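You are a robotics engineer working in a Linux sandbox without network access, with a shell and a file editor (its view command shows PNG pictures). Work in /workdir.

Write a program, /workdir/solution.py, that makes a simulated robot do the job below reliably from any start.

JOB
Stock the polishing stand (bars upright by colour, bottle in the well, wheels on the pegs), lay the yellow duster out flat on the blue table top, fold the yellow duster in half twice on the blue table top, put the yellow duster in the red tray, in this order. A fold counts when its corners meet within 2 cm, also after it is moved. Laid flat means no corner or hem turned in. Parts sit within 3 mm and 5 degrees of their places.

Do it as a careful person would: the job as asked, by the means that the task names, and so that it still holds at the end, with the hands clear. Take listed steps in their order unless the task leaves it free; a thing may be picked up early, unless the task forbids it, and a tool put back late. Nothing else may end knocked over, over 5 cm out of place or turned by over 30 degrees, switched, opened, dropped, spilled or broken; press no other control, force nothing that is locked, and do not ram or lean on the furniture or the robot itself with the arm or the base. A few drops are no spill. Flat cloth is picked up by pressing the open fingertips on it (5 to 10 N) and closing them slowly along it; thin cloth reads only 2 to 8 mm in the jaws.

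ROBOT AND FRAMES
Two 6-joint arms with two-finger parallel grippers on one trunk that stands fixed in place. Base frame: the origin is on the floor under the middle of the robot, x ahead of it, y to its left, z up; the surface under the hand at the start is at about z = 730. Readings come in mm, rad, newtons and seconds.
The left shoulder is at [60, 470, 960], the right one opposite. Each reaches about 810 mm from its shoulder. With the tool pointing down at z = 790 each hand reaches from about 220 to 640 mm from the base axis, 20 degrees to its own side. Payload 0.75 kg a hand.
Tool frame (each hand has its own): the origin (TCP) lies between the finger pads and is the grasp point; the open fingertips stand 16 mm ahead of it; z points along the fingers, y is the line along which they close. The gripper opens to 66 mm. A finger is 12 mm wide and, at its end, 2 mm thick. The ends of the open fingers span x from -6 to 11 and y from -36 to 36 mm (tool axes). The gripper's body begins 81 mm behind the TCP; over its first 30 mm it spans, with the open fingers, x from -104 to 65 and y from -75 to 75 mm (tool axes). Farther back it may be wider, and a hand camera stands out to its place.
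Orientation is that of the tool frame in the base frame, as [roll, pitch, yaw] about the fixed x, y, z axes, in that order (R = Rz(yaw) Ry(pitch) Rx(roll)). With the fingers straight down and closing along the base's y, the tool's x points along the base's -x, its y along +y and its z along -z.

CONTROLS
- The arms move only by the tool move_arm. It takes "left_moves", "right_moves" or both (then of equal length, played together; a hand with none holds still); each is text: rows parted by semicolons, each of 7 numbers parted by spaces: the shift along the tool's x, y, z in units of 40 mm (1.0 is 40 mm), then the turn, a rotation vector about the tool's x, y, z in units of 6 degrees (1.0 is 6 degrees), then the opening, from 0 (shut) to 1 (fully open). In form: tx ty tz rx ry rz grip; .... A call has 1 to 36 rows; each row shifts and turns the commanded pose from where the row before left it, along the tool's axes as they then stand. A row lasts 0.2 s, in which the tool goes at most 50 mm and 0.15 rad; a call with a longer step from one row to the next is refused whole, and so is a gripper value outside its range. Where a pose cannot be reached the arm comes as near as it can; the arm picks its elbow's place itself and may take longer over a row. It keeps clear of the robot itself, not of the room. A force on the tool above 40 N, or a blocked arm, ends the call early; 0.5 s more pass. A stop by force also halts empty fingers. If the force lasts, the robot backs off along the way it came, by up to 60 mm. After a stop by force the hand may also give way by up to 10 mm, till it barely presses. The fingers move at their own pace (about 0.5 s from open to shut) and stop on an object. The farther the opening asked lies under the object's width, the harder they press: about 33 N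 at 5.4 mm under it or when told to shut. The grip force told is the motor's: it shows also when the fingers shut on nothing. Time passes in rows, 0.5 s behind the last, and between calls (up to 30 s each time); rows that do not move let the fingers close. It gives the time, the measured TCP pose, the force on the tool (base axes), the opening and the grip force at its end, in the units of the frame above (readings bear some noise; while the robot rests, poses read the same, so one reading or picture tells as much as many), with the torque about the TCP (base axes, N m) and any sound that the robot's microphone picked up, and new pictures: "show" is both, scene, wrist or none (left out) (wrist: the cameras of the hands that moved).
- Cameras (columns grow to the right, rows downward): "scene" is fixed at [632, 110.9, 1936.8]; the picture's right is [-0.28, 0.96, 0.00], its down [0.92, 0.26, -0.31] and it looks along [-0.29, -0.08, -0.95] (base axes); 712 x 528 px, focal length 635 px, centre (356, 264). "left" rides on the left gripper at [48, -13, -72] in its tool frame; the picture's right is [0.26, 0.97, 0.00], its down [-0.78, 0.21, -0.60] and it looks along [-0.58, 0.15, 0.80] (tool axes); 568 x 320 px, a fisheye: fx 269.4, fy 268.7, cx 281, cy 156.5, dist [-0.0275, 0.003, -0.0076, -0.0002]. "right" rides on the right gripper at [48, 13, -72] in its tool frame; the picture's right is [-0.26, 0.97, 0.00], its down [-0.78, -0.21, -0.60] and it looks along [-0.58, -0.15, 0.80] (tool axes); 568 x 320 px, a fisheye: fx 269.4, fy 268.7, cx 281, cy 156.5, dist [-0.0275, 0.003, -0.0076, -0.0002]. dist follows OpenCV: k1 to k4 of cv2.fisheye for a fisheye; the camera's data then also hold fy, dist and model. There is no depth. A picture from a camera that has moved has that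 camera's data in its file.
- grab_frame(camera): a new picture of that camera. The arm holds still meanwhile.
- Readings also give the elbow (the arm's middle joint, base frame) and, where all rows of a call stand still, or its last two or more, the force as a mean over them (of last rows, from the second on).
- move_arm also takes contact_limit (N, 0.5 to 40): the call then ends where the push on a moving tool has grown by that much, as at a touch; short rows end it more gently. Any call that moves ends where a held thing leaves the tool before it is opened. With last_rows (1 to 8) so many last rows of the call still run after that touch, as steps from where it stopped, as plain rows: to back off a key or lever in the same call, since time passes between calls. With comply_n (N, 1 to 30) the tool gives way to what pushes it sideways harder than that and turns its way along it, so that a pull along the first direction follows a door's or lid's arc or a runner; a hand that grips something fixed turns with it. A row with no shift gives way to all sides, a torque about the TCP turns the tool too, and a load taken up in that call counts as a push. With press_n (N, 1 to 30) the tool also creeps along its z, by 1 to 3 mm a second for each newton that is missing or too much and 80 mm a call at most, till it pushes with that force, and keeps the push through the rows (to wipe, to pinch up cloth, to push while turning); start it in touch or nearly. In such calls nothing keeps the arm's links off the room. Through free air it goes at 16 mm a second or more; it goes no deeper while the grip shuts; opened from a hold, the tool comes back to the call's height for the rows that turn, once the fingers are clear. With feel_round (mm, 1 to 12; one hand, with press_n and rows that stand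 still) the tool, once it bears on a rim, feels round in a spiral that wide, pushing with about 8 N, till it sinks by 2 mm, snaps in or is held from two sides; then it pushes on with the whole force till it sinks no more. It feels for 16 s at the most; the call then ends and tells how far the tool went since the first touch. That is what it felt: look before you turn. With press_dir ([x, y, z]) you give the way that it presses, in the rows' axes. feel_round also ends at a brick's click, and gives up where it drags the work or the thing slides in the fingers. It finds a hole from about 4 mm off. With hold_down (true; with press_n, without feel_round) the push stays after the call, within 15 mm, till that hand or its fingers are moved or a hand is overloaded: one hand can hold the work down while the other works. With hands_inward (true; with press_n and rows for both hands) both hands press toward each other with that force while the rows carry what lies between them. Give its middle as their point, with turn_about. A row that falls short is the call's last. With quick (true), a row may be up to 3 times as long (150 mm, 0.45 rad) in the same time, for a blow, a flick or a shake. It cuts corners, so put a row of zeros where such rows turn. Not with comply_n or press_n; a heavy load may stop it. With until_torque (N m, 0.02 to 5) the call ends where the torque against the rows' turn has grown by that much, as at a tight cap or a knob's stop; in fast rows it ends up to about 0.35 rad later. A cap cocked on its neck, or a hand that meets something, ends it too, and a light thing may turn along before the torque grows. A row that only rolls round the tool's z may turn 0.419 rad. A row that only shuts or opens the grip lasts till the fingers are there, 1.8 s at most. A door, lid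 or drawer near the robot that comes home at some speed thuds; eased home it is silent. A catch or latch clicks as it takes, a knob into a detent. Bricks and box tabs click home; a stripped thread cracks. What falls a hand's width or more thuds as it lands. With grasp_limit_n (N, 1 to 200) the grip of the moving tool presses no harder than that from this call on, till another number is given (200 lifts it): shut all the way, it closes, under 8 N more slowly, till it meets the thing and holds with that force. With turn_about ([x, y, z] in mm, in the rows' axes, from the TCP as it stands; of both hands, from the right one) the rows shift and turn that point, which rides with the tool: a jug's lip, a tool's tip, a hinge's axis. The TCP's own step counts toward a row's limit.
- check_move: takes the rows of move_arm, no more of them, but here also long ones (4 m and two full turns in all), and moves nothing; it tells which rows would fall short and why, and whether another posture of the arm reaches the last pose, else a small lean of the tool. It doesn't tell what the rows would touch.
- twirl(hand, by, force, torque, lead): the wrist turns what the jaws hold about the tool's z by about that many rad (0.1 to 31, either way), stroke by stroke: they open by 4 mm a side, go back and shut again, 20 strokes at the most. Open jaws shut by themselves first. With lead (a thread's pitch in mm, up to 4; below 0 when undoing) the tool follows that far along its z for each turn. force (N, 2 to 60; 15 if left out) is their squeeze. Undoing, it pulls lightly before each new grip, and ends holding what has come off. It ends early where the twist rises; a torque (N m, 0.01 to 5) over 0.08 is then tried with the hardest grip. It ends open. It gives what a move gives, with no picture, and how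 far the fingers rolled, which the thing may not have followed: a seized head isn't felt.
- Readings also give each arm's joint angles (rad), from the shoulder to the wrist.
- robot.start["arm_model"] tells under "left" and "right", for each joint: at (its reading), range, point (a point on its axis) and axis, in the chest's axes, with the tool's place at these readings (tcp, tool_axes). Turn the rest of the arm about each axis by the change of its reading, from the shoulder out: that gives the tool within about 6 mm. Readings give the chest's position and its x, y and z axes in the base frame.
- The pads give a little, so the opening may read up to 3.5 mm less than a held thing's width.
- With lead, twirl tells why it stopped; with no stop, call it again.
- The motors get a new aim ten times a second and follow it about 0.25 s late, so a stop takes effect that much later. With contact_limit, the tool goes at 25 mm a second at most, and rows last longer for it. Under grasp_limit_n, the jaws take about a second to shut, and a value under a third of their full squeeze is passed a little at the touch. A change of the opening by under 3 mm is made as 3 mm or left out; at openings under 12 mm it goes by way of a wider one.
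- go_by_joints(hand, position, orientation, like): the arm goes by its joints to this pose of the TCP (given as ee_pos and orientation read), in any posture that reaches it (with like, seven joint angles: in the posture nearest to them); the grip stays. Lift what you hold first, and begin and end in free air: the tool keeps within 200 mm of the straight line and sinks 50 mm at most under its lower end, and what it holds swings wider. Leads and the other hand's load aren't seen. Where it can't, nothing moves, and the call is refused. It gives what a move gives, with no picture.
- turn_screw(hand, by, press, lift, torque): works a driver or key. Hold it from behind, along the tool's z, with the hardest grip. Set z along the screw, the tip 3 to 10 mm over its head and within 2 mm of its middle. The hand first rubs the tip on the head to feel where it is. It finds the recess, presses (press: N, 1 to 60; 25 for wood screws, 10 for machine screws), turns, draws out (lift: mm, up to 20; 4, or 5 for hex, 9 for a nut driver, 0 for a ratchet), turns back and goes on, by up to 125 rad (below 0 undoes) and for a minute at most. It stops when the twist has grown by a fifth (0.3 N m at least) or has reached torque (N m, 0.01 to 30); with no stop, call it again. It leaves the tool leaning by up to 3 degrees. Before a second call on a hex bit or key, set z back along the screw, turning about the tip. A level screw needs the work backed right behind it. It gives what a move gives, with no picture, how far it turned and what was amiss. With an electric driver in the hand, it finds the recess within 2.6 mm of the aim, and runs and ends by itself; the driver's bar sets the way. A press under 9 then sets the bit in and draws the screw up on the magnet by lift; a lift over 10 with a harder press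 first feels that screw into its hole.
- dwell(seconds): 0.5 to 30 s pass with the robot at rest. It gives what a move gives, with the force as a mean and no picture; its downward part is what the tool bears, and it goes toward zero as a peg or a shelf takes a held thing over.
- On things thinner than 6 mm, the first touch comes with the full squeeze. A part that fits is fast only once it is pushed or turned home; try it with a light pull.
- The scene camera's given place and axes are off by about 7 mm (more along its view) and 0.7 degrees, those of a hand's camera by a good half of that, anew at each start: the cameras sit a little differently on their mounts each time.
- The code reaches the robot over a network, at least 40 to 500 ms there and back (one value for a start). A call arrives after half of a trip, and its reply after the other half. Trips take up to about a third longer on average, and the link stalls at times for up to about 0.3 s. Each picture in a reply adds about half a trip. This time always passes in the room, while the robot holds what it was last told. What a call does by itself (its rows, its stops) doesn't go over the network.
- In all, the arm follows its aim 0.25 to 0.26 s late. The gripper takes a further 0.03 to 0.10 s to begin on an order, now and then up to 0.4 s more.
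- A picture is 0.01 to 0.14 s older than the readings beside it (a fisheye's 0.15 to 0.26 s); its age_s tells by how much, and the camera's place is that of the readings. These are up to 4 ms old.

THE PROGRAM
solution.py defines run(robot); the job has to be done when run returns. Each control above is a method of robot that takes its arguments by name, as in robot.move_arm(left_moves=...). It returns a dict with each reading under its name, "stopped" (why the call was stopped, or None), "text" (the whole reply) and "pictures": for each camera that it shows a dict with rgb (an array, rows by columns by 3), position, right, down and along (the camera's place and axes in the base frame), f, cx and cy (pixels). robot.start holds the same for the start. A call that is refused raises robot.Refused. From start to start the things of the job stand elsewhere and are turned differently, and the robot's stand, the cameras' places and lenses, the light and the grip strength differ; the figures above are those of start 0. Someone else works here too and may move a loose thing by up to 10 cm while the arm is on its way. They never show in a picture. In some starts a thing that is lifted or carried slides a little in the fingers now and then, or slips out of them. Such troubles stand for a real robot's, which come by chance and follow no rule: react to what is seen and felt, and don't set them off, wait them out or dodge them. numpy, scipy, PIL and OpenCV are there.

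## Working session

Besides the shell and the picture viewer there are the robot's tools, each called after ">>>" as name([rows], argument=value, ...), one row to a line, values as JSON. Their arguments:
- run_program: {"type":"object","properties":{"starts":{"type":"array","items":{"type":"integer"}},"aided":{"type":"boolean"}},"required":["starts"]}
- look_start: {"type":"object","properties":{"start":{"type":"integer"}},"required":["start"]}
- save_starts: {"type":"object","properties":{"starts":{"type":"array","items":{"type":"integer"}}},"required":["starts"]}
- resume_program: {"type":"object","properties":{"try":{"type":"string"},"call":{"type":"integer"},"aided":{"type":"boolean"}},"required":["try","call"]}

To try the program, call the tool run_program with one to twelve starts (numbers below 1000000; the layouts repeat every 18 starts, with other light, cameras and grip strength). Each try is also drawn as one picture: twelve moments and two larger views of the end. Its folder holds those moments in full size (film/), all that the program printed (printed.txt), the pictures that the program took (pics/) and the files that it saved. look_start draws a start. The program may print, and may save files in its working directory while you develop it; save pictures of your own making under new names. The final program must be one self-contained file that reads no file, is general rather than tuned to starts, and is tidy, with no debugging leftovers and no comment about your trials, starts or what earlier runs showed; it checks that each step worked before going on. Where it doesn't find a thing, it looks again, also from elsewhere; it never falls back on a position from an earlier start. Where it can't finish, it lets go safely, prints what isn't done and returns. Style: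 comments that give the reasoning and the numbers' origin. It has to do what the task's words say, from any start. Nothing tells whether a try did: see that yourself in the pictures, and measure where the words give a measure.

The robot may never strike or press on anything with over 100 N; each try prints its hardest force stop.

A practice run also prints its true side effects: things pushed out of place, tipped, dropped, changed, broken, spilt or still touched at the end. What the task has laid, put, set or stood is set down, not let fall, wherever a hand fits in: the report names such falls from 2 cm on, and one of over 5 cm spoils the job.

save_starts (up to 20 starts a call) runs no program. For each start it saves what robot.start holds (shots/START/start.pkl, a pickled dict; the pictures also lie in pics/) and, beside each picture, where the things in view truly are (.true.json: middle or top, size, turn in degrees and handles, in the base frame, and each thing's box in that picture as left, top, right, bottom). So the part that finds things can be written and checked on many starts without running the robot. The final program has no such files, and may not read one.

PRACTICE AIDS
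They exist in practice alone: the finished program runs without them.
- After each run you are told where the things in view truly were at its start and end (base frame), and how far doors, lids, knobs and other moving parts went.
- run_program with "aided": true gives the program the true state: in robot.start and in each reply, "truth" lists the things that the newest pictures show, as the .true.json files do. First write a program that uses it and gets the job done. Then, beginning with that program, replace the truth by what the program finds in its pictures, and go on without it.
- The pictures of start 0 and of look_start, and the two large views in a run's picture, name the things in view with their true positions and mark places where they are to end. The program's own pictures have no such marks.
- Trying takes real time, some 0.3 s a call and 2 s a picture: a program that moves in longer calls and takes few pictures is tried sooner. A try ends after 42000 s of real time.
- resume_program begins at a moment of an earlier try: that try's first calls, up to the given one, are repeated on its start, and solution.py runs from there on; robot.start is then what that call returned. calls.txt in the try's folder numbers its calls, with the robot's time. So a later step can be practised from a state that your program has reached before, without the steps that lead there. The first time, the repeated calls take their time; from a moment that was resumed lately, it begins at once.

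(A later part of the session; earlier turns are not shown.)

>>> resume_program(try="142_start89", call=359, aided=true)

```text
start 89: the program ran to its end; ended at 1105 s after 74 calls; force stops 0; side effects: none; picture: runs/154_start89/film.png
truly, at the start (base frame, mm): compound bar middle [407.0, -51.0, 766.0], turned -80.0 degrees; compound bar middle [421.0, -119.0, 766.0], turned -76.0 degrees; compound bar middle [377.0, 6.0, 766.0], turned -104.0 degrees; felt wheel middle [392.0, 130.0, 739.0], turned 67.0 degrees; felt wheel middle [311.0, -42.0, 739.0], turned -116.0 degrees; felt wheel middle [343.0, -187.0, 739.0], turned 129.0 degrees; polish bottle middle [435.0, -208.0, 770.0], turned -18.0 degrees; yellow duster middle [508.0, 230.0, 747.0], its own corners [[535.0, 212.0, 731.0], [530.0, 92.0, 731.0], [436.0, 222.0, 767.0], [556.0, 347.0, 731.0]], 30% lying open; blue table top top [492.0, 230.0, 730.0], turned 90.0 degrees; red tray top [450.0, 525.0, 734.0], turned 90.0 degrees; red tray middle [450.0, 525.0, 742.0], turned -90.0 degrees
truly, at the end (base frame, mm): compound bar middle [561.0, 9.0, 774.0], turned -90.0 degrees; compound bar middle [562.0, -51.0, 774.0], turned -90.0 degrees; compound bar middle [562.0, -112.0, 774.0], turned -89.0 degrees; felt wheel middle [500.0, -79.0, 747.0], turned 28.0 degrees; felt wheel middle [500.0, 4.0, 747.0], turned -77.0 degrees; felt wheel middle [500.0, -164.0, 747.0], turned 98.0 degrees; polish bottle middle [561.0, -180.0, 778.0], turned -14.0 degrees; yellow duster middle [382.0, 333.0, 735.0], its own corners [[443.0, 412.0, 731.0], [445.0, 408.0, 741.0], [441.0, 412.0, 741.0], [456.0, 391.0, 738.0]], 27% lying open; blue table top top [492.0, 230.0, 730.0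], turned 90.0 degrees; red tray top [450.0, 525.0, 734.0], turned 90.0 degrees; brown spares box left back ear middle [322.0, -645.0, 731.0], turned to 0.0 degrees (shut 90.0, open 0.0); brown spares box left lid wing middle [332.0, -535.0, 731.0], turned to 0.0 degrees (shut 90.0, open 0.0); brown spares box left side middle [322.0, -757.0, 731.0], turned to 0.0 degrees (shut 90.0, open 0.0); brown spares box back wall middle [428.0, -645.0, 731.0], turned to -0.0 degrees (shut 90.0, open 0.0); brown spares box lid middle [428.0, -538.0, 731.0], turned to 0.0 degrees (shut 90.0, open 0.0); brown spares box middle [428.0, -757.0, 731.0], turned 0.0 degrees
truly, parts that move: brown spares box left back ear turns from 90 (shut) to 0 (open) degrees: 0 at the start, 0 to 0 on the way, 0 at the end; brown spares box left lid wing turns from 90 (shut) to 0 (open) degrees: 0 at the start, 0 to 0 on the way, 0 at the end; brown spares box left side turns from 90 (shut) to 0 (open) degrees: 0 at the start, 0 to 0 on the way, 0 at the end; brown spares box back wall turns from 90 (shut) to 0 (open) degrees: -0 at the start, -0 to -0 on the way, -0 at the end; brown spares box lid turns from 90 (shut) to 0 (open) degrees: 0 at the start, 0 to 0 on the way, 0 at the end
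```

```bash
cd /workdir && dev/o.sh && python3 dev/raw.py 4 1.5 154_start89:all >/dev/null 2>&1; ls runs/154_start89/v*.pkl
```

```text
08:12
runs/154_start89
[359 JOB tug(w,c,0,20); c=rel(w,'s'); w.fold_first(c); c=rel(w,'f1'); f2n(w,c,-1,over=4,spy=2); c=rel(w,'f2n'); cun(w,c); c=rel(w,'un'); ctug(w,c,45,25); c=rel(w,'ct')
[380 = s [[-150,152,1],[132,144,19],[144,-143,1],[-149,-142,2]] top 19 GAP [] [295. 295.] short 12 fill 0.996 0 None
[389 pinched both 2.30 2.20
[398 = f1 [[64,155,2],[60,143,21],[69,-146,6],[66,-141,1]] top 21 GAP [(23,13),(8,6)] [149. 300.] short 7 fill 0.993 1 None
[403 pinched left [ 4.8 -3.9  2.5] [-0.5  2.1  9. ] 4.10
[404 held [[442,379,2],[437,368,21],[445,81,5],[443,85,1]] top 21.00
[404 jaws 4.10 50.60
[406 apex [[442,379,2],[438,368,21],[451,242,1],[372,140,28]] top 122.00
[406 jaws 2.20 50.60
[408 a115 [[442,379,2],[438,368,21],[456,310,1],[405,194,28]] top 112.00
[408 jaws 2.20 50.60
[410 a140 [[442,379,2],[440,368,19],[463,348,5],[394,243,17]] top 84.00
[410 jaws 2.20 50.60
[412 down [[428,399,1],[429,395,12],[426,398,12],[439,378,9]] top 25.00
[412 jaws 2.20 50.60
[416 = f2n [[66,79,1],[67,75,12],[65,78,12],[76,57,9]] top 28 GAP [25 24] [150. 150.] short 8 fill 0.997 2 None
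[420 unroll left [385.7 346.5   4. ] [26.9 14.   1.3]
[423 = un [[66,79,1],[69,75,11],[65,79,11],[78,57,7]] top 28 GAP [26 25] [150. 150.] short 8 fill 0.999 2 None
[433 = ct [[67,79,1],[69,75,11],[65,79,11],[78,57,8]] top 28 GAP [26 26] [151. 150.] short 9 fill 0.999 4 None
runs/154_start89/v360.pkl
runs/154_start89/v369.pkl
runs/154_start89/v378.pkl
runs/154_start89/v380.pkl
runs/154_start89/v398.pkl
runs/154_start89/v404.pkl
runs/154_start89/v406.pkl
runs/154_start89/v408.pkl
runs/154_start89/v410.pkl
runs/154_start89/v412.pkl
runs/154_start89/v416.pkl
runs/154_start89/v423.pkl
runs/154_start89/v433.pkl
```

```bash
cd /workdir && python3 dev/raw.py 4 1.6 154_start89:404,406,408,410,412,416,423,433
```

```text
(no output)
```

View /workdir/v/a.png

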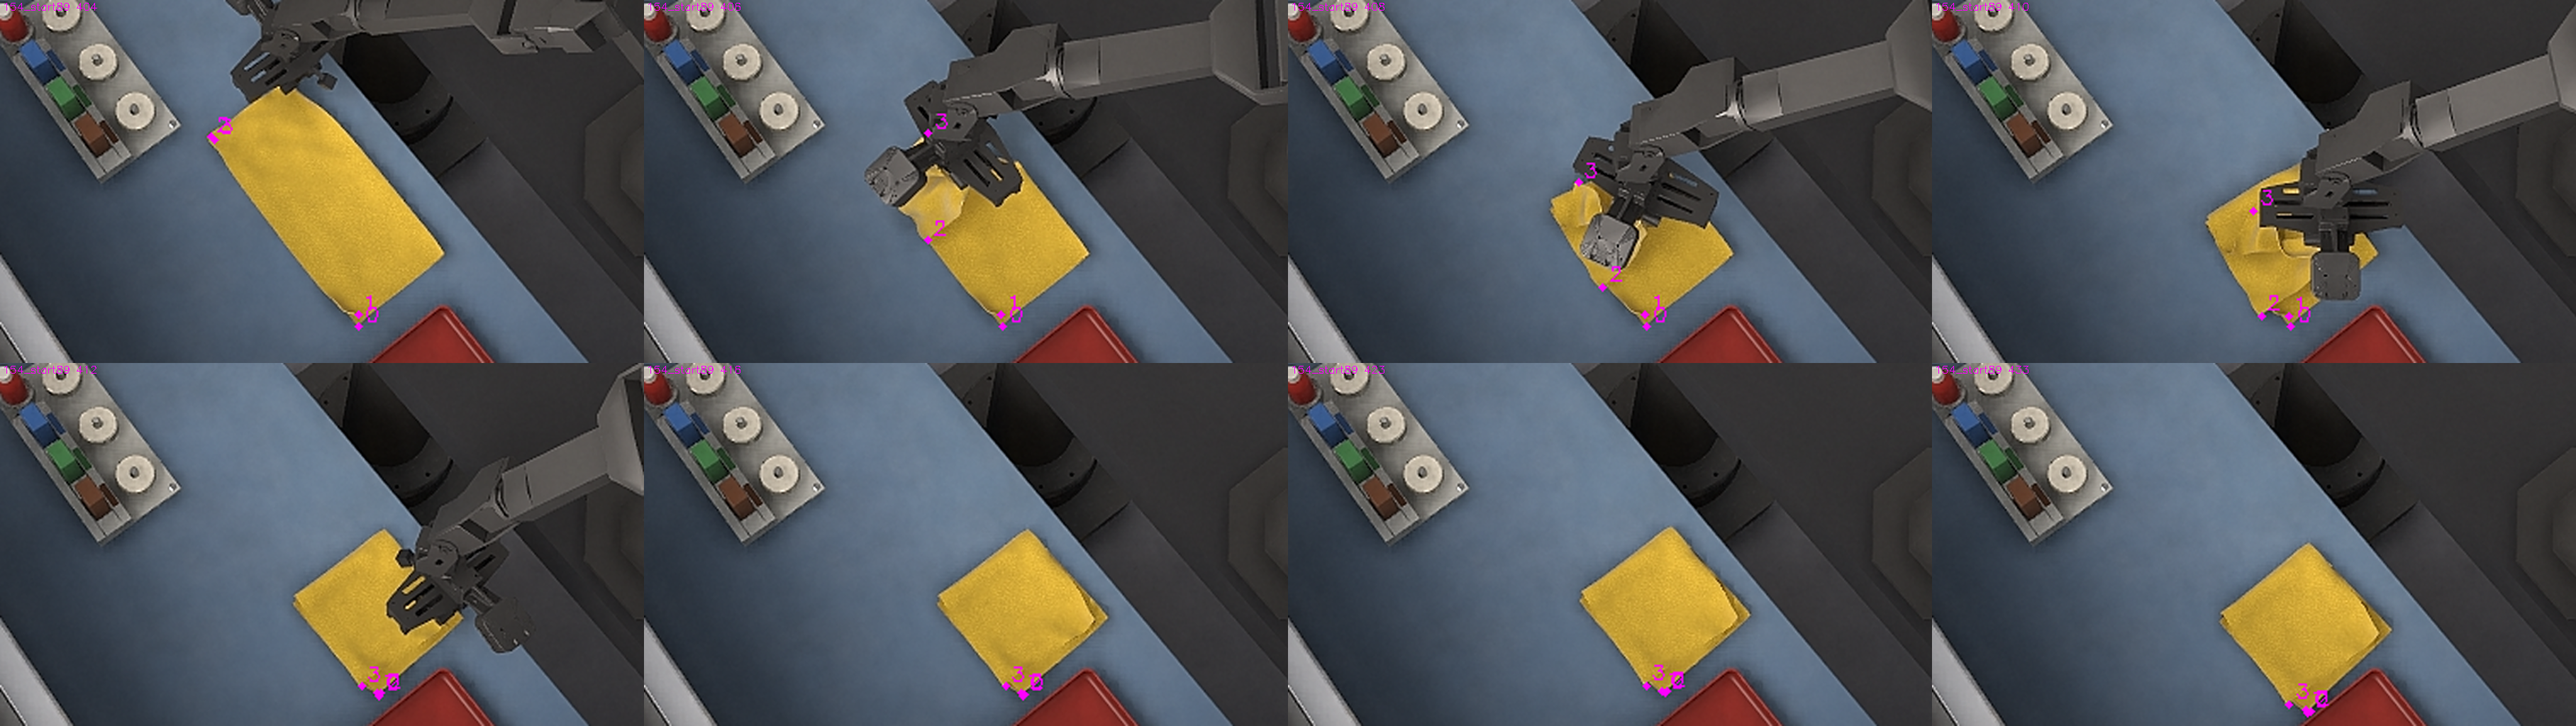

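```bash
cd /workdir && cat >> dev/folds.py <<'EOF'
def f1h(w, cloth, way=-1, x=None):
    """fold 1, hands keep holding"""
    _, ahead, _ = cloth.frame(); corners = cloth.quad()
    right, left = (corners[np.argsort(side * corners @ left_of(ahead))[:2]].mean(0) for side in (1, -1))
    across = unit(left - right); centre, width = cloth.chord((left + right) / 2, across, 24)
    o = [w.pinch_options(arm, centre + (side * (width / 2 - 13) + 2) * across, across, (0,), SPINE_SPAN) for arm, side in zip(w.arms, (1, -1))]
    pair = w.best_pair([k for k in o[0] if np.sin(heading_of(k[1])) * way < 0], o[1])
    apart = w.pinch_both(*pair[1:], SPINE_SPAN, together=True) + np.clip(0.7 * (SIDE - width), 0, 6)
    w.raise_ridge(); hang = HALF - 13; end = np.array([x or (SPINE_X if way < 0 else 412), w.bed[1]]); way = way * X
    here = (tips(w.left) + tips(w.right)) / 2; start = end - (192 if way[0] < 0 else 165) * way
    w.carry_both([at(here, 70), at(here, hang + 27), at(start, hang + 27), at(start, hang + 11)], apart, 15)
    w.carry_both([at(end - step * way, height) for step, height in hang * DOUBLE_LAY], apart, 22)
    w.lead = way; w.ends = tips(w.left)[:2], tips(w.right)[:2]
def comb(w, arm, way, comb=28, z=12):
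    widths = np.array([13.0, 32.0, 50.0])
    w.play({arm: [arm.pose.moved(np.r_[width / 2 * way, 0]) for width in widths]}, {arm: widths})
    w.play({arm: through([arm.pose, *(levelled(arm.pose, at(tips(arm)[:2] + comb * way, height)) for height in (z, 70))], 10)})
def turn(w, side=1, R=132., far=35., over=4., dx=0., speed=16, spy=False, low=20, L=None, cz=17):
    arm = w.left; O = np.mean(w.ends, 0); left = side * unit(w.ends[0] - O); L = L or norm(w.ends[0] - O); ahead = -w.lead
    spin = np.sign(cross(left, ahead)); h = -90 * spin + wrap(angle_of(side * left) - np.pi / 2) / DEG
    def S(a, r): return at(O + r * np.cos(a * DEG) * left + r * np.sin(a * DEG) * np.sin(far * DEG) * ahead, r * np.sin(a * DEG) * np.cos(far * DEG)), h + spin * a, 5, side * 15 * a / 180
    w.bear({arm: hands_path(arm, [S(a, R) for a in (20, 45, 70, 90)], speed)})
    if spy: peek(w, 'apex')
    if spy > 1:
        for a in (115, 140):
            w.bear({arm: hands_path(arm, [S(a, R)], speed)}); peek(w, 'a%d' % a)
    w.bear({arm: hands_path(arm, [S(a, R) for a in (115, 140, 162)[2 * (spy > 1):]] + [(at(O - (L + over) * left + dx * ahead, low), h + spin * 180, 5, side * 15)], speed)})
    if spy: peek(w, 'down')
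    comb(w, arm, w.lead, z=cz); w.side = side
def f12(w, c, way=-1, x=None, **k):
    f1h(w, c, way, x); comb(w, w.right, w.lead); w.park(w.right); peek(w, 'f1'); turn(w, **k); return rel(w, 'f12')
EOF
cat > dev/queue.txt <<'EOF'
tug(w,c,0,20); c=rel(w,'s'); c=f12(w,c,1,spy=2,R=126)
EOF
./b.sh main_k5
```

```text
(no output)
```

>>> resume_program(try="142_start89", call=359, aided=true)

```text
start 89: the program ran to its end; ended at 1047 s after 50 calls; force stops 0; side effects: none; picture: runs/155_start89/film.png
truly, at the start (base frame, mm): compound bar middle [407.0, -51.0, 766.0], turned -80.0 degrees; compound bar middle [421.0, -119.0, 766.0], turned -76.0 degrees; compound bar middle [377.0, 6.0, 766.0], turned -104.0 degrees; felt wheel middle [392.0, 130.0, 739.0], turned 67.0 degrees; felt wheel middle [311.0, -42.0, 739.0], turned -116.0 degrees; felt wheel middle [343.0, -187.0, 739.0], turned 129.0 degrees; polish bottle middle [435.0, -208.0, 770.0], turned -18.0 degrees; yellow duster middle [508.0, 230.0, 747.0], its own corners [[535.0, 212.0, 731.0], [530.0, 92.0, 731.0], [436.0, 222.0, 767.0], [556.0, 347.0, 731.0]], 30% lying open; blue table top top [492.0, 230.0, 730.0], turned 90.0 degrees; red tray top [450.0, 525.0, 734.0], turned 90.0 degrees; red tray middle [450.0, 525.0, 742.0], turned -90.0 degrees
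truly, at the end (base frame, mm): compound bar middle [561.0, 9.0, 774.0], turned -90.0 degrees; compound bar middle [562.0, -51.0, 774.0], turned -90.0 degrees; compound bar middle [562.0, -112.0, 774.0], turned -89.0 degrees; felt wheel middle [500.0, -79.0, 747.0], turned 28.0 degrees; felt wheel middle [500.0, 4.0, 747.0], turned -77.0 degrees; felt wheel middle [500.0, -164.0, 747.0], turned 98.0 degrees; polish bottle middle [561.0, -180.0, 778.0], turned -14.0 degrees; yellow duster middle [359.0, 148.0, 736.0], its own corners [[309.0, 144.0, 734.0], [295.0, 112.0, 771.0], [299.0, 70.0, 731.0], [290.0, 73.0, 734.0]], 27% lying open; blue table top top [492.0, 230.0, 730.0], turned 90.0 degrees; red tray top [450.0, 525.0, 734.0], turned 90.0 degrees; brown spares box left back ear middle [322.0, -645.0, 731.0], turned to 0.0 degrees (shut 90.0, open 0.0); brown spares box left lid wing middle [332.0, -535.0, 731.0], turned to 0.0 degrees (shut 90.0, open 0.0); brown spares box left side middle [322.0, -757.0, 731.0], turned to 0.0 degrees (shut 90.0, open 0.0); brown spares box back wall middle [428.0, -645.0, 731.0], turned to -0.0 degrees (shut 90.0, open 0.0); brown spares box lid middle [428.0, -538.0, 731.0], turned to 0.0 degrees (shut 90.0, open 0.0); brown spares box middle [428.0, -757.0, 731.0], turned 0.0 degrees
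truly, parts that move: brown spares box left back ear turns from 90 (shut) to 0 (open) degrees: 0 at the start, 0 to 0 on the way, 0 at the end; brown spares box left lid wing turns from 90 (shut) to 0 (open) degrees: 0 at the start, 0 to 0 on the way, 0 at the end; brown spares box left side turns from 90 (shut) to 0 (open) degrees: 0 at the start, 0 to 0 on the way, 0 at the end; brown spares box back wall turns from 90 (shut) to 0 (open) degrees: -0 at the start, -0 to -0 on the way, -0 at the end; brown spares box lid turns from 90 (shut) to 0 (open) degrees: 0 at the start, 0 to 0 on the way, 0 at the end
```

```bash
cd /workdir && dev/o.sh && python3 dev/raw.py 3 1.3 155_start89:$(ls runs/155_start89/v*.pkl | tail -6 | sed -E 's/.*v([0-9]+).pkl/\1/' | paste -sd,)
```

```text
08:17
runs/155_start89
[359 JOB tug(w,c,0,20); c=rel(w,'s'); c=f12(w,c,1,spy=2,R=126)
[380 = s [[-150,153,1],[132,144,19],[144,-143,1],[-149,-142,2]] top 19 GAP [] [295. 295.] short 11 fill 0.997 1 None
[389 pinched both 5.00 3.10
[397 f1 [[284,378,1],[289,373,1],[293,78,1],[284,82,4]] top 28.00
[397 jaws 2.20 49.70
[399 apex [[276,203,1],[338,329,32],[293,78,1],[284,82,3]] top 116.00
[399 jaws 2.20 49.70
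[401 a115 [[276,199,1],[262,248,49],[293,78,1],[284,82,3]] top 103.00
[401 jaws 2.20 49.70
[403 a140 [[286,197,4],[259,176,34],[293,78,1],[284,82,4]] top 78.00
[403 jaws 2.20 49.70
[405 down [[309,144,4],[293,112,41],[299,70,1],[290,73,4]] top 41.00
[405 jaws 2.20 49.70
[409 = f12 [[-52,2,4],[-66,-30,41],[-62,-72,1],[-71,-69,4]] top 41 GAP [75 75] [150. 149.] short 12 fill 0.995 0 None
```

View /workdir/v/a.png

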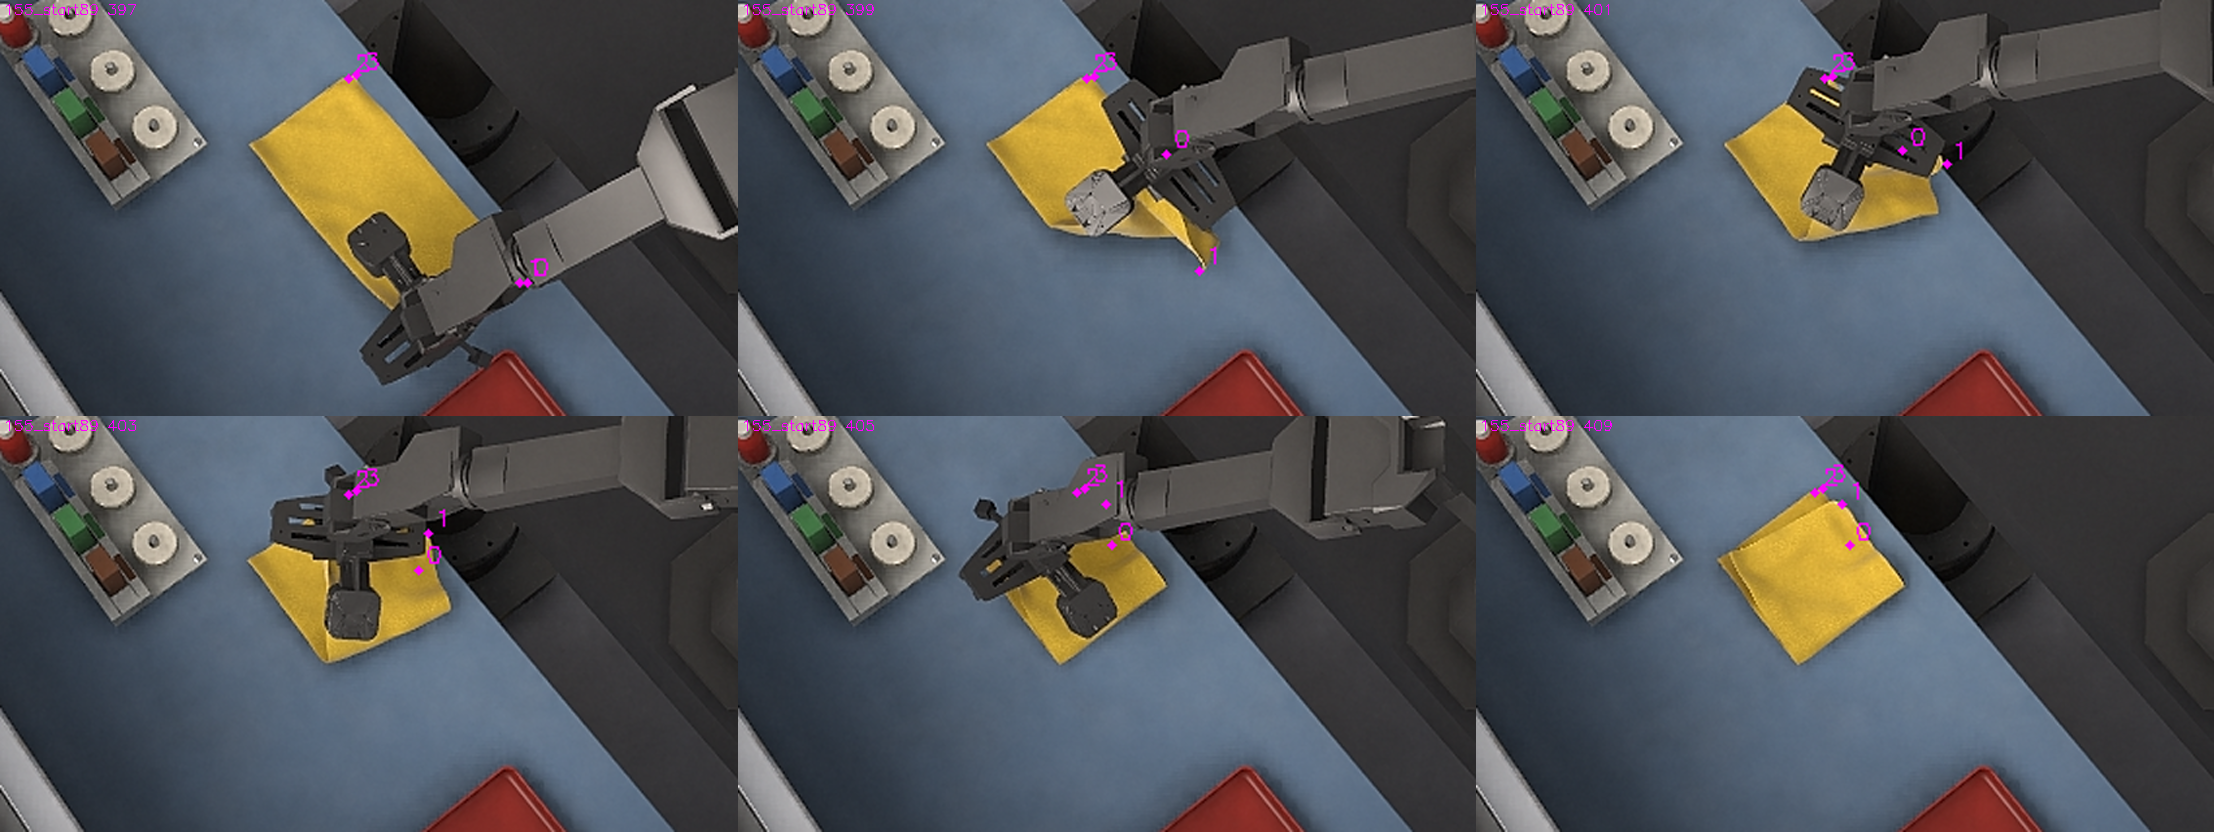

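```bash
cd /workdir; for r in 137 139 140 146 152; do grep -v -E 'CHECKPOINT|pressed|resumed|= start|swivel|gaps|scoop|SLIDE|tugged' runs/${r}_*/out.txt | sed -E 's/ [0-9]+s [0-9]+w\]//; s/, /,/g; s/ open [0-9.]+//; s/CLOTH //' | cut -c1-170; echo; done; cat sim/cl.py | head -70
```

```text
[272 JOB turn_strip(w,c,92,(420,80)); c=rel(w,'turned'); both(w,c,spy=True); hang2(w,spy=True,x=325,p0=15,p1=20,comb=12); c=rel(w,'h4')
[273 room 0.27
[281 = turned [[149,73,1],[-145,70,1],[-147,74,2],[145,72,3]] top 14 GAP [(5,4),(5,4)] [296. 148.] short 3 fill 0.997 -2 None
[281 gap [30.] 0.20 0.43
[290 held 4.20 4.80 [3.4 6.  3.2] [ 3.1 -6.6  6.1]
[293 held [[542,154,1],[310,156,1],[308,159,2],[537,152,3]] top 31.00
[293 room [0.21,0.42] [44,35]
[295 hung [[513,157,18],[511,139,13],[498,148,13],[525,144,23]] top 158.00
[295 room [0.02,-0.33] [26,24]
[296 TEXT left hand out of reach,approached as far as the arm can: row 13 (row 13: joint 6 at its end (1 is at the shoulder); short by 4.0 mm and 0.07 rad)
[297 down [[461,169,7],[459,154,2],[450,160,1],[463,158,6]] top 66.00
[303 = h4 [[74,81,1],[72,66,1],[63,71,1],[75,71,3]] top 27 GAP [15 15] [145. 154.] short 9 fill 0.990 -2 None

[272 JOB f2(w,c,spy=True)
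[288 = turned [[-150,-66,1],[147,-62,1],[150,-66,2],[-146,-65,3]] top 14 GAP [(5,5),(5,4)] [298. 148.] short 3 fill 0.996 3 None
[297 pinched both 6.00 4.20
[297 apart 122.29 115.77
[298 held [[288,44,1],[547,70,1],[549,68,2],[292,46,3]] top 23.00
[300 hung [[482,52,6],[488,55,8],[502,48,10],[481,53,13]] top 156.00
[302 down [[446,59,1],[450,56,2],[453,56,4],[429,55,1]] top 31.00
[307 = f2 [[69,-64,1],[73,-68,2],[75,-69,4],[51,-70,1]] top 25 GAP [24 24] [151. 149.] short 4 fill 0.999 -3 None
[315 = placed [[-68,-65,1],[-71,-69,2],[-72,-70,4],[-74,-47,1]] top 27 GAP [23 23] [149. 148.] short 4 fill 0.997 0 None
[320 held 4.80
[325 = tray [[-70,-72,5],[-72,-73,7],[-73,-73,10],[-73,-60,5]] top 23 GAP [14 13] [151. 151.] short 4 fill 0.999 0 None

[272 JOB f2(w,c,spy=True)
[288 = turned [[-149,-66,1],[147,-63,1],[150,-67,2],[-145,-65,3]] top 13 GAP [(5,5),(5,4)] [298. 147.] short 3 fill 0.997 3 None
[297 pinched both 3.90 4.80
[297 apart 122.37 114.34
[298 held [[288,45,1],[549,69,1],[550,66,2],[291,47,3]] top 22.00
[300 hung [[488,50,8],[493,53,13],[512,45,14],[488,49,16]] top 159.00
[302 down [[447,59,1],[452,57,2],[454,55,3],[431,54,2]] top 46.00
[307 = f2 [[73,-66,1],[76,-68,2],[75,-69,5],[57,-70,3]] top 19 GAP [19 19] [152. 149.] short 6 fill 0.998 -2 None
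[315 = placed [[-69,-69,1],[-71,-72,2],[-72,-70,4],[-74,-54,2]] top 19 GAP [18 18] [148. 150.] short 6 fill 0.997 -1 None
[320 held 6.30
[325 = tray [[-71,-73,5],[-73,-72,6],[-74,-69,9],[-73,-65,5]] top 23 GAP [8 8] [150. 151.] short 6 fill 0.998 -1 None

[359 JOB tug(w,c,0,20); c=rel(w,'s'); chain(w,c,way=1)
[380 = s [[-150,152,1],[132,144,19],[144,-143,1],[-149,-143,2]] top 19 GAP [] [295. 295.] short 11 fill 0.997 1 None
[389 pinched both 2.20 2.00
[392 hung [[506,376,1],[528,369,6],[523,81,2],[507,88,1]] top 140.00
[394 down [[437,382,2],[431,373,21],[448,85,6],[436,86,1]] top 44.00
[399 = f1 [[63,153,2],[57,143,21],[69,-145,6],[62,-142,1]] top 21 GAP [(22,12),(9,8)] [149. 299.] short 6 fill 0.992 0 None
[414 = turned [[148,-60,2],[138,-54,21],[-148,-66,7],[-144,-60,1]] top 21 GAP [(22,11),(9,7)] [299. 143.] short 10 fill 0.997 3 None
[423 pinched both 3.40 3.80
[423 apart 118.45 108.33
[426 hung [[210,125,-33],[251,91,1],[209,52,22],[192,131,-24]] top 150.00
[428 down [[232,121,-3],[294,79,1],[288,47,1],[233,123,15]] top 34.00
[433 = f2 [[-108,-2,-3],[-51,-51,1],[-60,-81,1],[-106,-1,16]] top 26 GAP [93 92] [167. 169.] short 86 fill 0.930 6 None
[441 = faced [[6,-104,1],[53,-47,1],[83,-56,1],[4,-102,16]] top 27 GAP [93 92] [172. 165.] short 84 fill 0.931 3 None
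[446 held 2.00
[451 = tray [[8,-97,36],[69,-66,5],[85,-55,5],[5,-80,45]] top 45 GAP [93 88] [170. 168.] short 60 fill 0.915 0 None

[359 JOB tug(w,c,0,20); c=rel(w,'s'); ch(w,c,way=-1,wrist=True)
[380 = s [[-150,152,1],[131,144,19],[144,-143,1],[-149,-142,2]] top 19 GAP [] [294. 296.] short 11 fill 0.997 -1 None
[389 pinched both 2.90 3.40
[398 = f1 [[65,155,3],[59,143,21],[69,-146,6],[66,-142,1]] top 21 GAP [(22,13),(7,5)] [149. 300.] short 5 fill 0.993 -1 None
[413 = turned [[150,-62,3],[138,-57,20],[-149,-66,6],[-145,-64,1]] top 20 GAP [(21,13),(7,5)] [299. 145.] short 7 fill 0.997 3 None
[422 pinched both 4.50 3.20
[422 apart 113.83 110.92
[424 held [[546,77,4],[532,84,22],[291,53,5],[293,56,1]] top 27.00
[424 jaws 4.50 3.20
[428 raised [[542,82,4],[528,88,21],[295,50,7],[295,54,1]] top 43.00
[428 jaws 4.30 2.90
[431 regrip 4.30 [410.6  79.1 737.8]
[434 regrip 3.40 [404.6 195.5 737.7]
[436 deep [[539,86,3],[521,90,22],[298,55,6],[295,59,1]] top 34.00
[436 jaws 3.40 4.30
[439 hung [[496,70,1],[546,74,8],[492,55,5],[496,64,2]] top 143.00
[439 jaws 3.40 4.30
[442 down [[455,88,2],[437,91,24],[415,62,1],[437,77,1]] top 51.00
[442 jaws 3.40 4.30
[447 = f2 [[89,-43,2],[59,-51,25],[50,-70,1],[71,-54,1]] top 32 GAP [47 47] [164. 147.] short 29 fill 0.972 -1 None

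"""my own rough model of the duster (numpy, guessed parameters) and two floating hands; mm, vertex mass 1"""
import os; os.environ['OMP_NUM_THREADS']=os.environ['OPENBLAS_NUM_THREADS']='1'
import sys; sys.path.insert(0,'/workdir/dev')
import numpy as np, time, cv2, scipy.sparse as sp
from scipy.spatial.transform import Rotation
N=13; NV=N*N; G=9810.
def cr(u,v): return u[:,[1,2,0]]*v[:,[2,0,1]]-u[:,[2,0,1]]*v[:,[1,2,0]]
def dot(u,v): return np.einsum('ij,ij->i',u,v)
FV=np.array([(x,side*out,16-up) for side in (1,-1) for up in (0,75) for x in (-1.4-0.19*up,8.2+0.15*up) for out in (0,2+0.45*up)]); FS=np.repeat([1,-1],8)
FQ=[(0,1,3,2),(0,2,6,4),(1,3,7,5),(0,1,5,4),(2,3,7,6)]
FT=np.array([t for a,b,c,d in FQ for t in ((a,b,c),(a,c,d))]); FE=np.array([(0,1),(1,3),(3,2),(2,0),(0,4),(1,5),(2,6),(3,7)])
DEF=dict(dt=0.0008,mut=0.4,muc=0.5,muf=1.0,c=22.,yld=45.,tray=(400,425),ks=0.25,kd=0.25,kc=1.,air=0.5,b=0.,thick=2.5)
class Sim:
    def __init__(s,**k):
        P=s.P={**DEF,**k}; h=292/(N-1); g=(np.arange(N)-6)*h; s.x0=np.array([(x,y,0) for x in g for y in g])/1000
        s.tri=np.array([t for i in range(N-1) for j in range(N-1) for a in [i*N+j] for t in ((a,a+N,a+N+1),(a,a+N+1,a+1))]); E={}
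        for t in s.tri:
            for i in range(3): E[t[i],t[(i+1)%3]]=t[(i+2)%3]
        s.H=np.array([(a,b,c,E[b,a]) for (a,b),c in E.items() if a<b and (b,a) in E]); s.E=np.array(sorted({tuple(sorted(e)) for e in E})); ne=len(s.E)
        s.D=sp.csr_matrix((np.tile([-1.,1],ne),s.E.ravel(),np.arange(ne+1)*2),(ne,NV)); s.DT=s.D.T.tocsr(); s.L0=np.linalg.norm(s.D@s.x0,axis=1)*1000; s.L=s.L0.copy()
        s.ke=np.where(s.L0>h*1.1,P['kd'],P['ks'])
        L=np.linalg.norm(s.x0[s.H[:,0]]-s.x0[s.H[:,1]],axis=1)*1000; s.k=P['c']**3*G/h**2*L*L/(h*h)*2*P['dt']**2; s.rest=np.zeros(len(L)); s.th=np.zeros(len(L)); s.idx=(s.H.T[:,:,None]*3+np.arange(3)).ravel()
        tx,ty=P['tray']; rim=np.array([(tx+a*102.5,ty+b*102.5,z) for z in (-5,24) for a,b in ((1,1),(-1,1),(-1,-1),(1,-1))]); o=NV+32
        s.x=np.vstack([s.x0*1000,np.zeros((32,3)),rim]); s.v=np.zeros_like(s.x)      # v: mm per step
        s.AT=np.vstack([s.tri,*[FT+NV+8*i for i in range(4)],[(o+a,o+b,o+c) for i in range(4) for j in [(i+1)%4] for a,b,c in ((i,j,j+4),(i,j+4,i+4))]])
        s.AE=np.vstack([s.E,*[FE+NV+8*i for i in range(4)],[(o+4+i,o+4+(i+1)%4) for i in range(4)]]); V=np.arange(len(s.x))
        s.okVT=~(V[:,None,None]==s.AT).any(2)&((V[:,None]<NV)|(s.AT[:,0]<NV))
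        s.okEE=~(s.E[:,None,:,None]==s.AE[None,:,None,:]).any((2,3))&(np.arange(ne)[:,None]<np.arange(len(s.AE)))
        s.aim={}; s.ext={}; s.kick=0; s.pins={}; s.ids=np.zeros(0,int); s.n=s.T=np.zeros((0,3)); s.xb=None; s.count=0; s.TT=np.zeros((NV,2)); s.fb=0
        for n,y in (('left',1),('right',-1)): s.put(n,np.array([0,1000.*y,500]),np.eye(3),66)
    def X(s): return s.x[:NV].copy()
    def setX(s,X): s.x[:NV]=X; s.v[:]=0; s.xb=None; s.L=np.linalg.norm(s.D@X,axis=1)
    def bend(s):
        a,b,c,d=(s.x[s.H[:,i]] for i in range(4)); e=b-a; ca=c-a; da=d-a; n1=cr(e,ca); n2=cr(da,e); l2=dot(e,e); l=np.sqrt(l2)
        th=np.arctan2(dot(cr(n2,n1),e)/l,dot(n1,n2)); dth=(th-s.th+np.pi)%(2*np.pi)-np.pi; s.th=th=s.th+dth
        y=np.radians(s.P['yld']); s.rest=np.clip(s.rest,np.minimum(th,3.1)-y,np.maximum(th,-3.1)+y)
        T=-s.k*(th-s.rest+s.P['b']*th+dth*1.5+6*(th-th.clip(-3.04,3.04)))
        g1=n1*(T*l/np.maximum(dot(n1,n1),5e4))[:,None]; g2=n2*(T*l/np.maximum(dot(n2,n2),5e4))[:,None]; gb=-(dot(ca,e)/l2)[:,None]*g1-(dot(da,e)/l2)[:,None]*g2
        s.fb=np.bincount(s.idx,np.concatenate([-g1-g2-gb,gb,g1,g2]).ravel(),3*NV).reshape(-1,3)-s.v[:NV]*s.P['air']*s.P['dt']; s.fb[:,2]-=G*s.P['dt']**2*(1-s.kick)
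    def broad(s):
        x=s.x.astype(np.float32); s.xb=s.x.copy(); m=7; T=x[s.AT]; lo,hi=T.min(1)-m,T.max(1)+m; ok=s.okVT.copy()
        for k in range(3): ok&=(x[:,None,k]>lo[:,k])&(x[:,None,k]<hi[:,k])
        s.vt=np.nonzero(ok); T=x[s.AE]; lo,hi=T.min(1)-m/2,T.max(1)+m/2; ok=s.okEE.copy(); ne=len(s.E)
        for k in range(3): ok&=(hi[:ne,None,k]>lo[:,k])&(lo[:ne,None,k]<hi[:,k])
        i,j=np.nonzero(ok); a=x[s.E[i,0]]; u=x[s.E[i,1]]-a; c=x[s.AE[j,0]]; w=x[s.AE[j,1]]-c; r=a-c; A,B,C,D,E=dot(u,u),dot(u,w),dot(w,w),dot(u,r),dot(w,r)
        p=((B*E-C*D)/(A*C-B*B+1)).clip(0,1); q=((B*p+E)/C).clip(0,1); p=((B*q-D)/A).clip(0,1); d=r+p[:,None]*u-q[:,None]*w; k=dot(d,d)<m*m; s.ee=i[k],j[k]
    def narrow(s):
        x=s.x
        if s.xb is None or np.abs(x-s.xb).max()>3.5: s.broad()
        i,j=s.vt; t=s.AT[j]; a=x[t[:,0]]; u=x[t[:,1]]-a; w=x[t[:,2]]-a; r=x[i]-a; A,B,C,D,E=dot(u,u),dot(u,w),dot(w,w),dot(u,r),dot(w,r); det=A*C-B*B+1e-6
        p=(C*D-B*E)/det; q=(A*E-B*D)/det; k=np.flatnonzero((p>-.02)&(q>-.02)&(p+q<1.02)); p,q=p[k],q[k]
        I1=np.c_[i[k],t[k]]; W1=np.c_[np.ones(len(k)),p+q-1,-p,-q]; n1=cr(u[k],w[k]); id1=i[k]*1000+j[k]
        i,j=s.ee; a=x[s.E[i,0]]; u=x[s.E[i,1]]-a; c=x[s.AE[j,0]]; w=x[s.AE[j,1]]-c; r=a-c; A,B,C,D,E=dot(u,u),dot(u,w),dot(w,w),dot(u,r),dot(w,r); det=A*C-B*B+1e-6
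        p=(B*E-C*D)/det; q=(A*E-B*D)/det; k=np.flatnonzero((p>0)&(p<1)&(q>0)&(q<1)&(det>0.06*A*C)); p,q=p[k],q[k]
        I=np.vstack([I1,np.c_[s.E[i[k]],s.AE[j[k]]]]); W=np.vstack([W1,np.c_[1-p,p,q-1,-q]]); n=np.vstack([n1,cr(u[k],w[k])]); ids=np.r_[id1,1000000+i[k]*1000+j[k]]
        n/=np.sqrt(dot(n,n))[:,None]+1e-9; gap=dot(n,np.einsum('ij,ijk->ik',W,x[I])); sign=np.sign(gap); T=np.zeros_like(n)
        if len(s.ids):
            at=np.searchsorted(s.ids,ids).clip(0,len(s.ids)-1); old=s.ids[at]==ids; sign[old]=np.sign(dot(s.n[at[old]],n[old])); T[old]=s.T[at[old]]
        gap*=sign; k=(gap<5)&(gap>-2.5); I,W=I[k],W[k]; s.n=(n*sign[:,None])[k]; s.ids=ids[k]; s.T=T[k]; rigid=(I>=NV).any(1)
        s.W=sp.csr_matrix((W.ravel(),I.ravel(),np.arange(len(I)+1)*4),(len(I),len(x))); s.WT=s.W.T
        s.thick=np.where(rigid,1.0,s.P['thick']); s.mu=np.where((I>=NV+32).any(1),s.P['mut'],np.where(rigid,s.P['muf'],s.P['muc']))
        aW=np.abs(W)*(I<NV); load=np.bincount(I.ravel(),(aW*aW.sum(1)[:,None]).ravel(),len(x)); s.kk=np.minimum(0.2,0.9/(load[I].max(1,initial=0)+1e-6))[:,None]
    def step(s):
        P=s.P; x,v=s.x,s.v; s.count+=1
        if s.xb is None or s.count>=s.next: s.narrow(); s.next=s.count+int(np.clip(1.2/(np.abs(v).max()+1e-6),3,24))
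        if s.count%3==0: s.bend()
        e=s.D@x[:NV]; L=np.sqrt(dot(e,e)); dl=L-s.L0; f=s.fb-s.DT@(e*((s.ke*np.maximum(dl,dl*P['kc'])+0.08*(L-s.L))/L)[:,None]); s.L=L
        if len(s.ids):
            u=s.W@v; un=dot(u,s.n); pen=s.thick-dot(s.W@x,s.n); Nf=np.maximum(0,pen-0.5*un)*(pen>0); ut=u-un[:,None]*s.n; T=s.T+ut
            T*=np.minimum(1,s.mu*Nf/(np.sqrt(dot(T,T))+1e-12))[:,None]; f+=(s.WT@(s.kk*(Nf[:,None]*s.n-1.5*T+0.5*s.T)))[:NV]; s.T=T
```

```bash
cd /workdir && cat >> dev/folds.py <<'EOF'
def creep(w, along=70., deep=7., pitch=42., z=4.5, gape=22., speed=6, spy=False):
    arm = w.left; p = w.ends[0]; lean = -6 * DEG
    w.bear({arm: gliding(arm, [(at(p, 12), 80, -3, 25), (at(p, z), 70, -6, pitch)], 10)})
    def P(dx, dy, h, width): q = tips_at(at(p + (dx, dy), z), h * DEG, lean, -pitch * DEG); return q.moved(width / 2 * upper_finger(q))
    w.play({arm: [P(0, 0, 70, k) for k in (13, gape)]}, {arm: [13, gape]})
    if spy: w.look(arm); peek(w, 'opened')
    w.play({arm: [P(*r, gape) for r in paced([(0, 0, 70), (8, -deep / 2, 40), (18, -deep, 15), (along / 2 + 9, -deep, 5)], speed)[1:]]})
    if spy: w.look(arm); peek(w, 'half')
    w.play({arm: [P(*r, gape) for r in paced([(along / 2 + 9, -deep, 5), (along, -deep, 0)], speed)[1:]]})
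    if spy: w.look(arm); peek(w, 'crept')
    w.play({arm: [P(along, -deep, 0, k) for k in (13, 6, 6)]}, {arm: [13, 0, 0]}); note('flat grip', arm.width, tips(arm) - (0, 0, 730))
def ulay(w, R=126., over=2., p0=42., p1=35., low=14., speed=14, spy=False, top=None):
    arm = w.left; O = np.array([tips(arm)[0], np.mean(w.ends, 0)[1]]); L = tips(arm)[1] - O[1]
    S = lambda a: (at(O + R * np.cos(a * DEG) * Y, (top or R) * np.sin(a * DEG)), 0, -6, np.interp(a, (0, 40, 90, 130, 180), (p0, p0, 0, -p1, -p1)))
    w.bear({arm: gliding(arm, [S(a) for a in (20, 45, 70, 90)], speed)})
    if spy: peek(w, 'apex')
    w.bear({arm: gliding(arm, [S(a) for a in (115, 140)], speed)})
    if spy: peek(w, 'a140')
    path = gliding(arm, [S(160), (at(O - (L + over) * Y, low), 0, -6, -p1)], speed); note('room', arm.room(path[-1]), w.obstacles().clearance(path[-1](hand_points(8))))
    w.bear({arm: path})
    if spy: peek(w, 'down')
    upper, widths = upper_finger(arm.pose), np.array([13.0, 20.0])
    w.play({arm: [arm.pose.moved(upper * width / 2) for width in widths]}, {arm: widths})
    w.go(arm, arm.pose.moved((0, -28, 6)), arm.pose.moved((0, -34, 40)), speed=10); w.go(arm, levelled(arm.pose, at(tips(arm)[:2], FLIGHT)), speed=20); w.side = 1
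def z2(w, c, x=340, cr={}, **k):
    f1h(w, c, -1, x); comb(w, w.right, w.lead); w.park(w.right); peek(w, 'f1'); creep(w, **cr); ulay(w, **k); return rel(w, 'z2')
EOF
cat > dev/queue.txt <<'EOF'
tug(w,c,0,20); c=rel(w,'s'); c=z2(w,c,cr=dict(spy=True),spy=True)
EOF
./b.sh main_k5
```

```text
(no output)
```

>>> resume_program(try="142_start89", call=359, aided=true)

```text
start 89: the program ran to its end; ended at 1041 s after 50 calls; force stops 0; side effects: none; picture: runs/156_start89/film.png
truly, at the start (base frame, mm): compound bar middle [407.0, -51.0, 766.0], turned -80.0 degrees; compound bar middle [421.0, -119.0, 766.0], turned -76.0 degrees; compound bar middle [377.0, 6.0, 766.0], turned -104.0 degrees; felt wheel middle [392.0, 130.0, 739.0], turned 67.0 degrees; felt wheel middle [311.0, -42.0, 739.0], turned -116.0 degrees; felt wheel middle [343.0, -187.0, 739.0], turned 129.0 degrees; polish bottle middle [435.0, -208.0, 770.0], turned -18.0 degrees; yellow duster middle [508.0, 230.0, 747.0], its own corners [[535.0, 212.0, 731.0], [530.0, 92.0, 731.0], [436.0, 222.0, 767.0], [556.0, 347.0, 731.0]], 30% lying open; blue table top top [492.0, 230.0, 730.0], turned 90.0 degrees; red tray top [450.0, 525.0, 734.0], turned 90.0 degrees; red tray middle [450.0, 525.0, 742.0], turned -90.0 degrees
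truly, at the end (base frame, mm): compound bar middle [561.0, 9.0, 774.0], turned -90.0 degrees; compound bar middle [562.0, -51.0, 774.0], turned -90.0 degrees; compound bar middle [562.0, -112.0, 774.0], turned -89.0 degrees; felt wheel middle [500.0, -79.0, 747.0], turned 28.0 degrees; felt wheel middle [500.0, 4.0, 747.0], turned -77.0 degrees; felt wheel middle [500.0, -164.0, 747.0], turned 98.0 degrees; polish bottle middle [561.0, -180.0, 778.0], turned -14.0 degrees; yellow duster middle [391.0, 254.0, 733.0], its own corners [[468.0, 398.0, 732.0], [465.0, 388.0, 750.0], [450.0, 102.0, 736.0], [447.0, 107.0, 731.0]], 51% lying open; blue table top top [492.0, 230.0, 730.0], turned 90.0 degrees; red tray top [462.0, 526.0, 734.0], turned 93.0 degrees; brown spares box left back ear middle [322.0, -645.0, 731.0], turned to 0.0 degrees (shut 90.0, open 0.0); brown spares box left lid wing middle [332.0, -535.0, 731.0], turned to 0.0 degrees (shut 90.0, open 0.0); red tray middle [462.0, 526.0, 742.0], turned -87.0 degrees; brown spares box left side middle [322.0, -757.0, 731.0], turned to 0.0 degrees (shut 90.0, open 0.0); brown spares box back wall middle [428.0, -645.0, 731.0], turned to -0.0 degrees (shut 90.0, open 0.0); brown spares box lid middle [428.0, -538.0, 731.0], turned to 0.0 degrees (shut 90.0, open 0.0)
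truly, parts that move: brown spares box left back ear turns from 90 (shut) to 0 (open) degrees: 0 at the start, 0 to 0 on the way, 0 at the end; brown spares box left lid wing turns from 90 (shut) to 0 (open) degrees: 0 at the start, 0 to 0 on the way, 0 at the end; brown spares box left side turns from 90 (shut) to 0 (open) degrees: 0 at the start, 0 to 0 on the way, 0 at the end; brown spares box back wall turns from 90 (shut) to 0 (open) degrees: -0 at the start, -0 to -0 on the way, -0 at the end; brown spares box lid turns from 90 (shut) to 0 (open) degrees: 0 at the start, 0 to 0 on the way, 0 at the end
```

```bash
cd /workdir && dev/o.sh && cat > dev/last.sh <<'EOF'
#!/bin/sh
# last.sh n cols scale : the last n pictures of the newest run
cd /workdir; d=$(ls runs | tail -1); python3 dev/raw.py ${2:-4} ${3:-1} $d:$(ls runs/$d/v*.pkl | tail -${1:-8} | sed -E 's/.*v([0-9]+).pkl/\1/' | paste -sd,)
EOF
chmod +x dev/last.sh; dev/last.sh 11 4 0.9
```

```text
08:24
runs/156_start89
[359 JOB tug(w,c,0,20); c=rel(w,'s'); c=z2(w,c,cr=dict(spy=True),spy=True)
[380 = s [[-150,152,1],[131,145,19],[144,-143,1],[-150,-142,2]] top 19 GAP [] [294. 295.] short 11 fill 0.997 0 None
[389 pinched both 2.30 3.20
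[397 f1 [[455,387,2],[454,375,20],[464,86,5],[461,90,1]] top 40.00
[397 jaws 2.20 49.70
[398 TEXT left hand out of reach,approached as far as the arm can: row 5 (row 5: joint 6 at its end (1 is at the shoulder); short by 2.0 mm and 0.052 rad)
[399 TEXT left hand out of reach,approached as far as the arm can: row 1 (row 1: joint 6 at its end (1 is at the shoulder); short by 11.0 mm and 0.105 rad)
[401 opened [[455,402,2],[452,392,21],[453,103,6],[450,108,1]] top 24.00
[401 jaws 13.10 49.70
[402 TEXT left hand out of reach,approached as far as the arm can: row 1 (row 1: joint 6 at its end (1 is at the shoulder); short by 9.0 mm and 0.105 rad)
[404 half [[455,402,2],[452,392,21],[453,103,6],[450,108,1]] top 21.00
[404 jaws 22.10 49.70
[407 crept [[468,397,2],[466,388,20],[450,102,6],[447,107,1]] top 20.00
[407 jaws 22.00 49.70
[408 flat grip 0.00 [411.5 358.5   5.1]
[409 TEXT left hand out of reach,approached as far as the arm can: row 11 (row 11: joint 6 at its end (1 is at the shoulder); short by 3.0 mm and 0.017 rad)
[409 Traceback (most recent call last):
  File "solution.py",line 2841,in run
    exec(job,globals(),dict(w=w,c=cloth))
    ~~~~^^^^^^^^^^^^^^^^^^^^^^^^^^^^^^^^^^^^
  File "<string>",line 1,in <module>
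  File "solution.py",line 2836,in z2
    f1h(w,c,-1,x); comb(w,w.right,w.lead); w.park(w.right); peek(w,'f1'); creep(w,**cr); ulay(w,**k); return rel(w,'z2')
                                                                                                ~~~~^^^^^^^^
  File "solution.py",line 2825,in ulay
    w.bear({arm: gliding(arm,[S(a) for a in (20,45,70,90)],speed)})
    ~~~~~~^^^^^^^^^^^^^^^^^^^^^^^^^^^^^^^^^^^^^^^^^^^^^^^^^^^^^^^^^^^^^^
  File "solution.py",line 1928,in bear
    self.check_hold(*paths)
    ~~~~~~~~~~~~~~~^^^^^^^^
  File "solution.py",line 1932,in check_hold
    raise Lost
<run_path>.Lost
```

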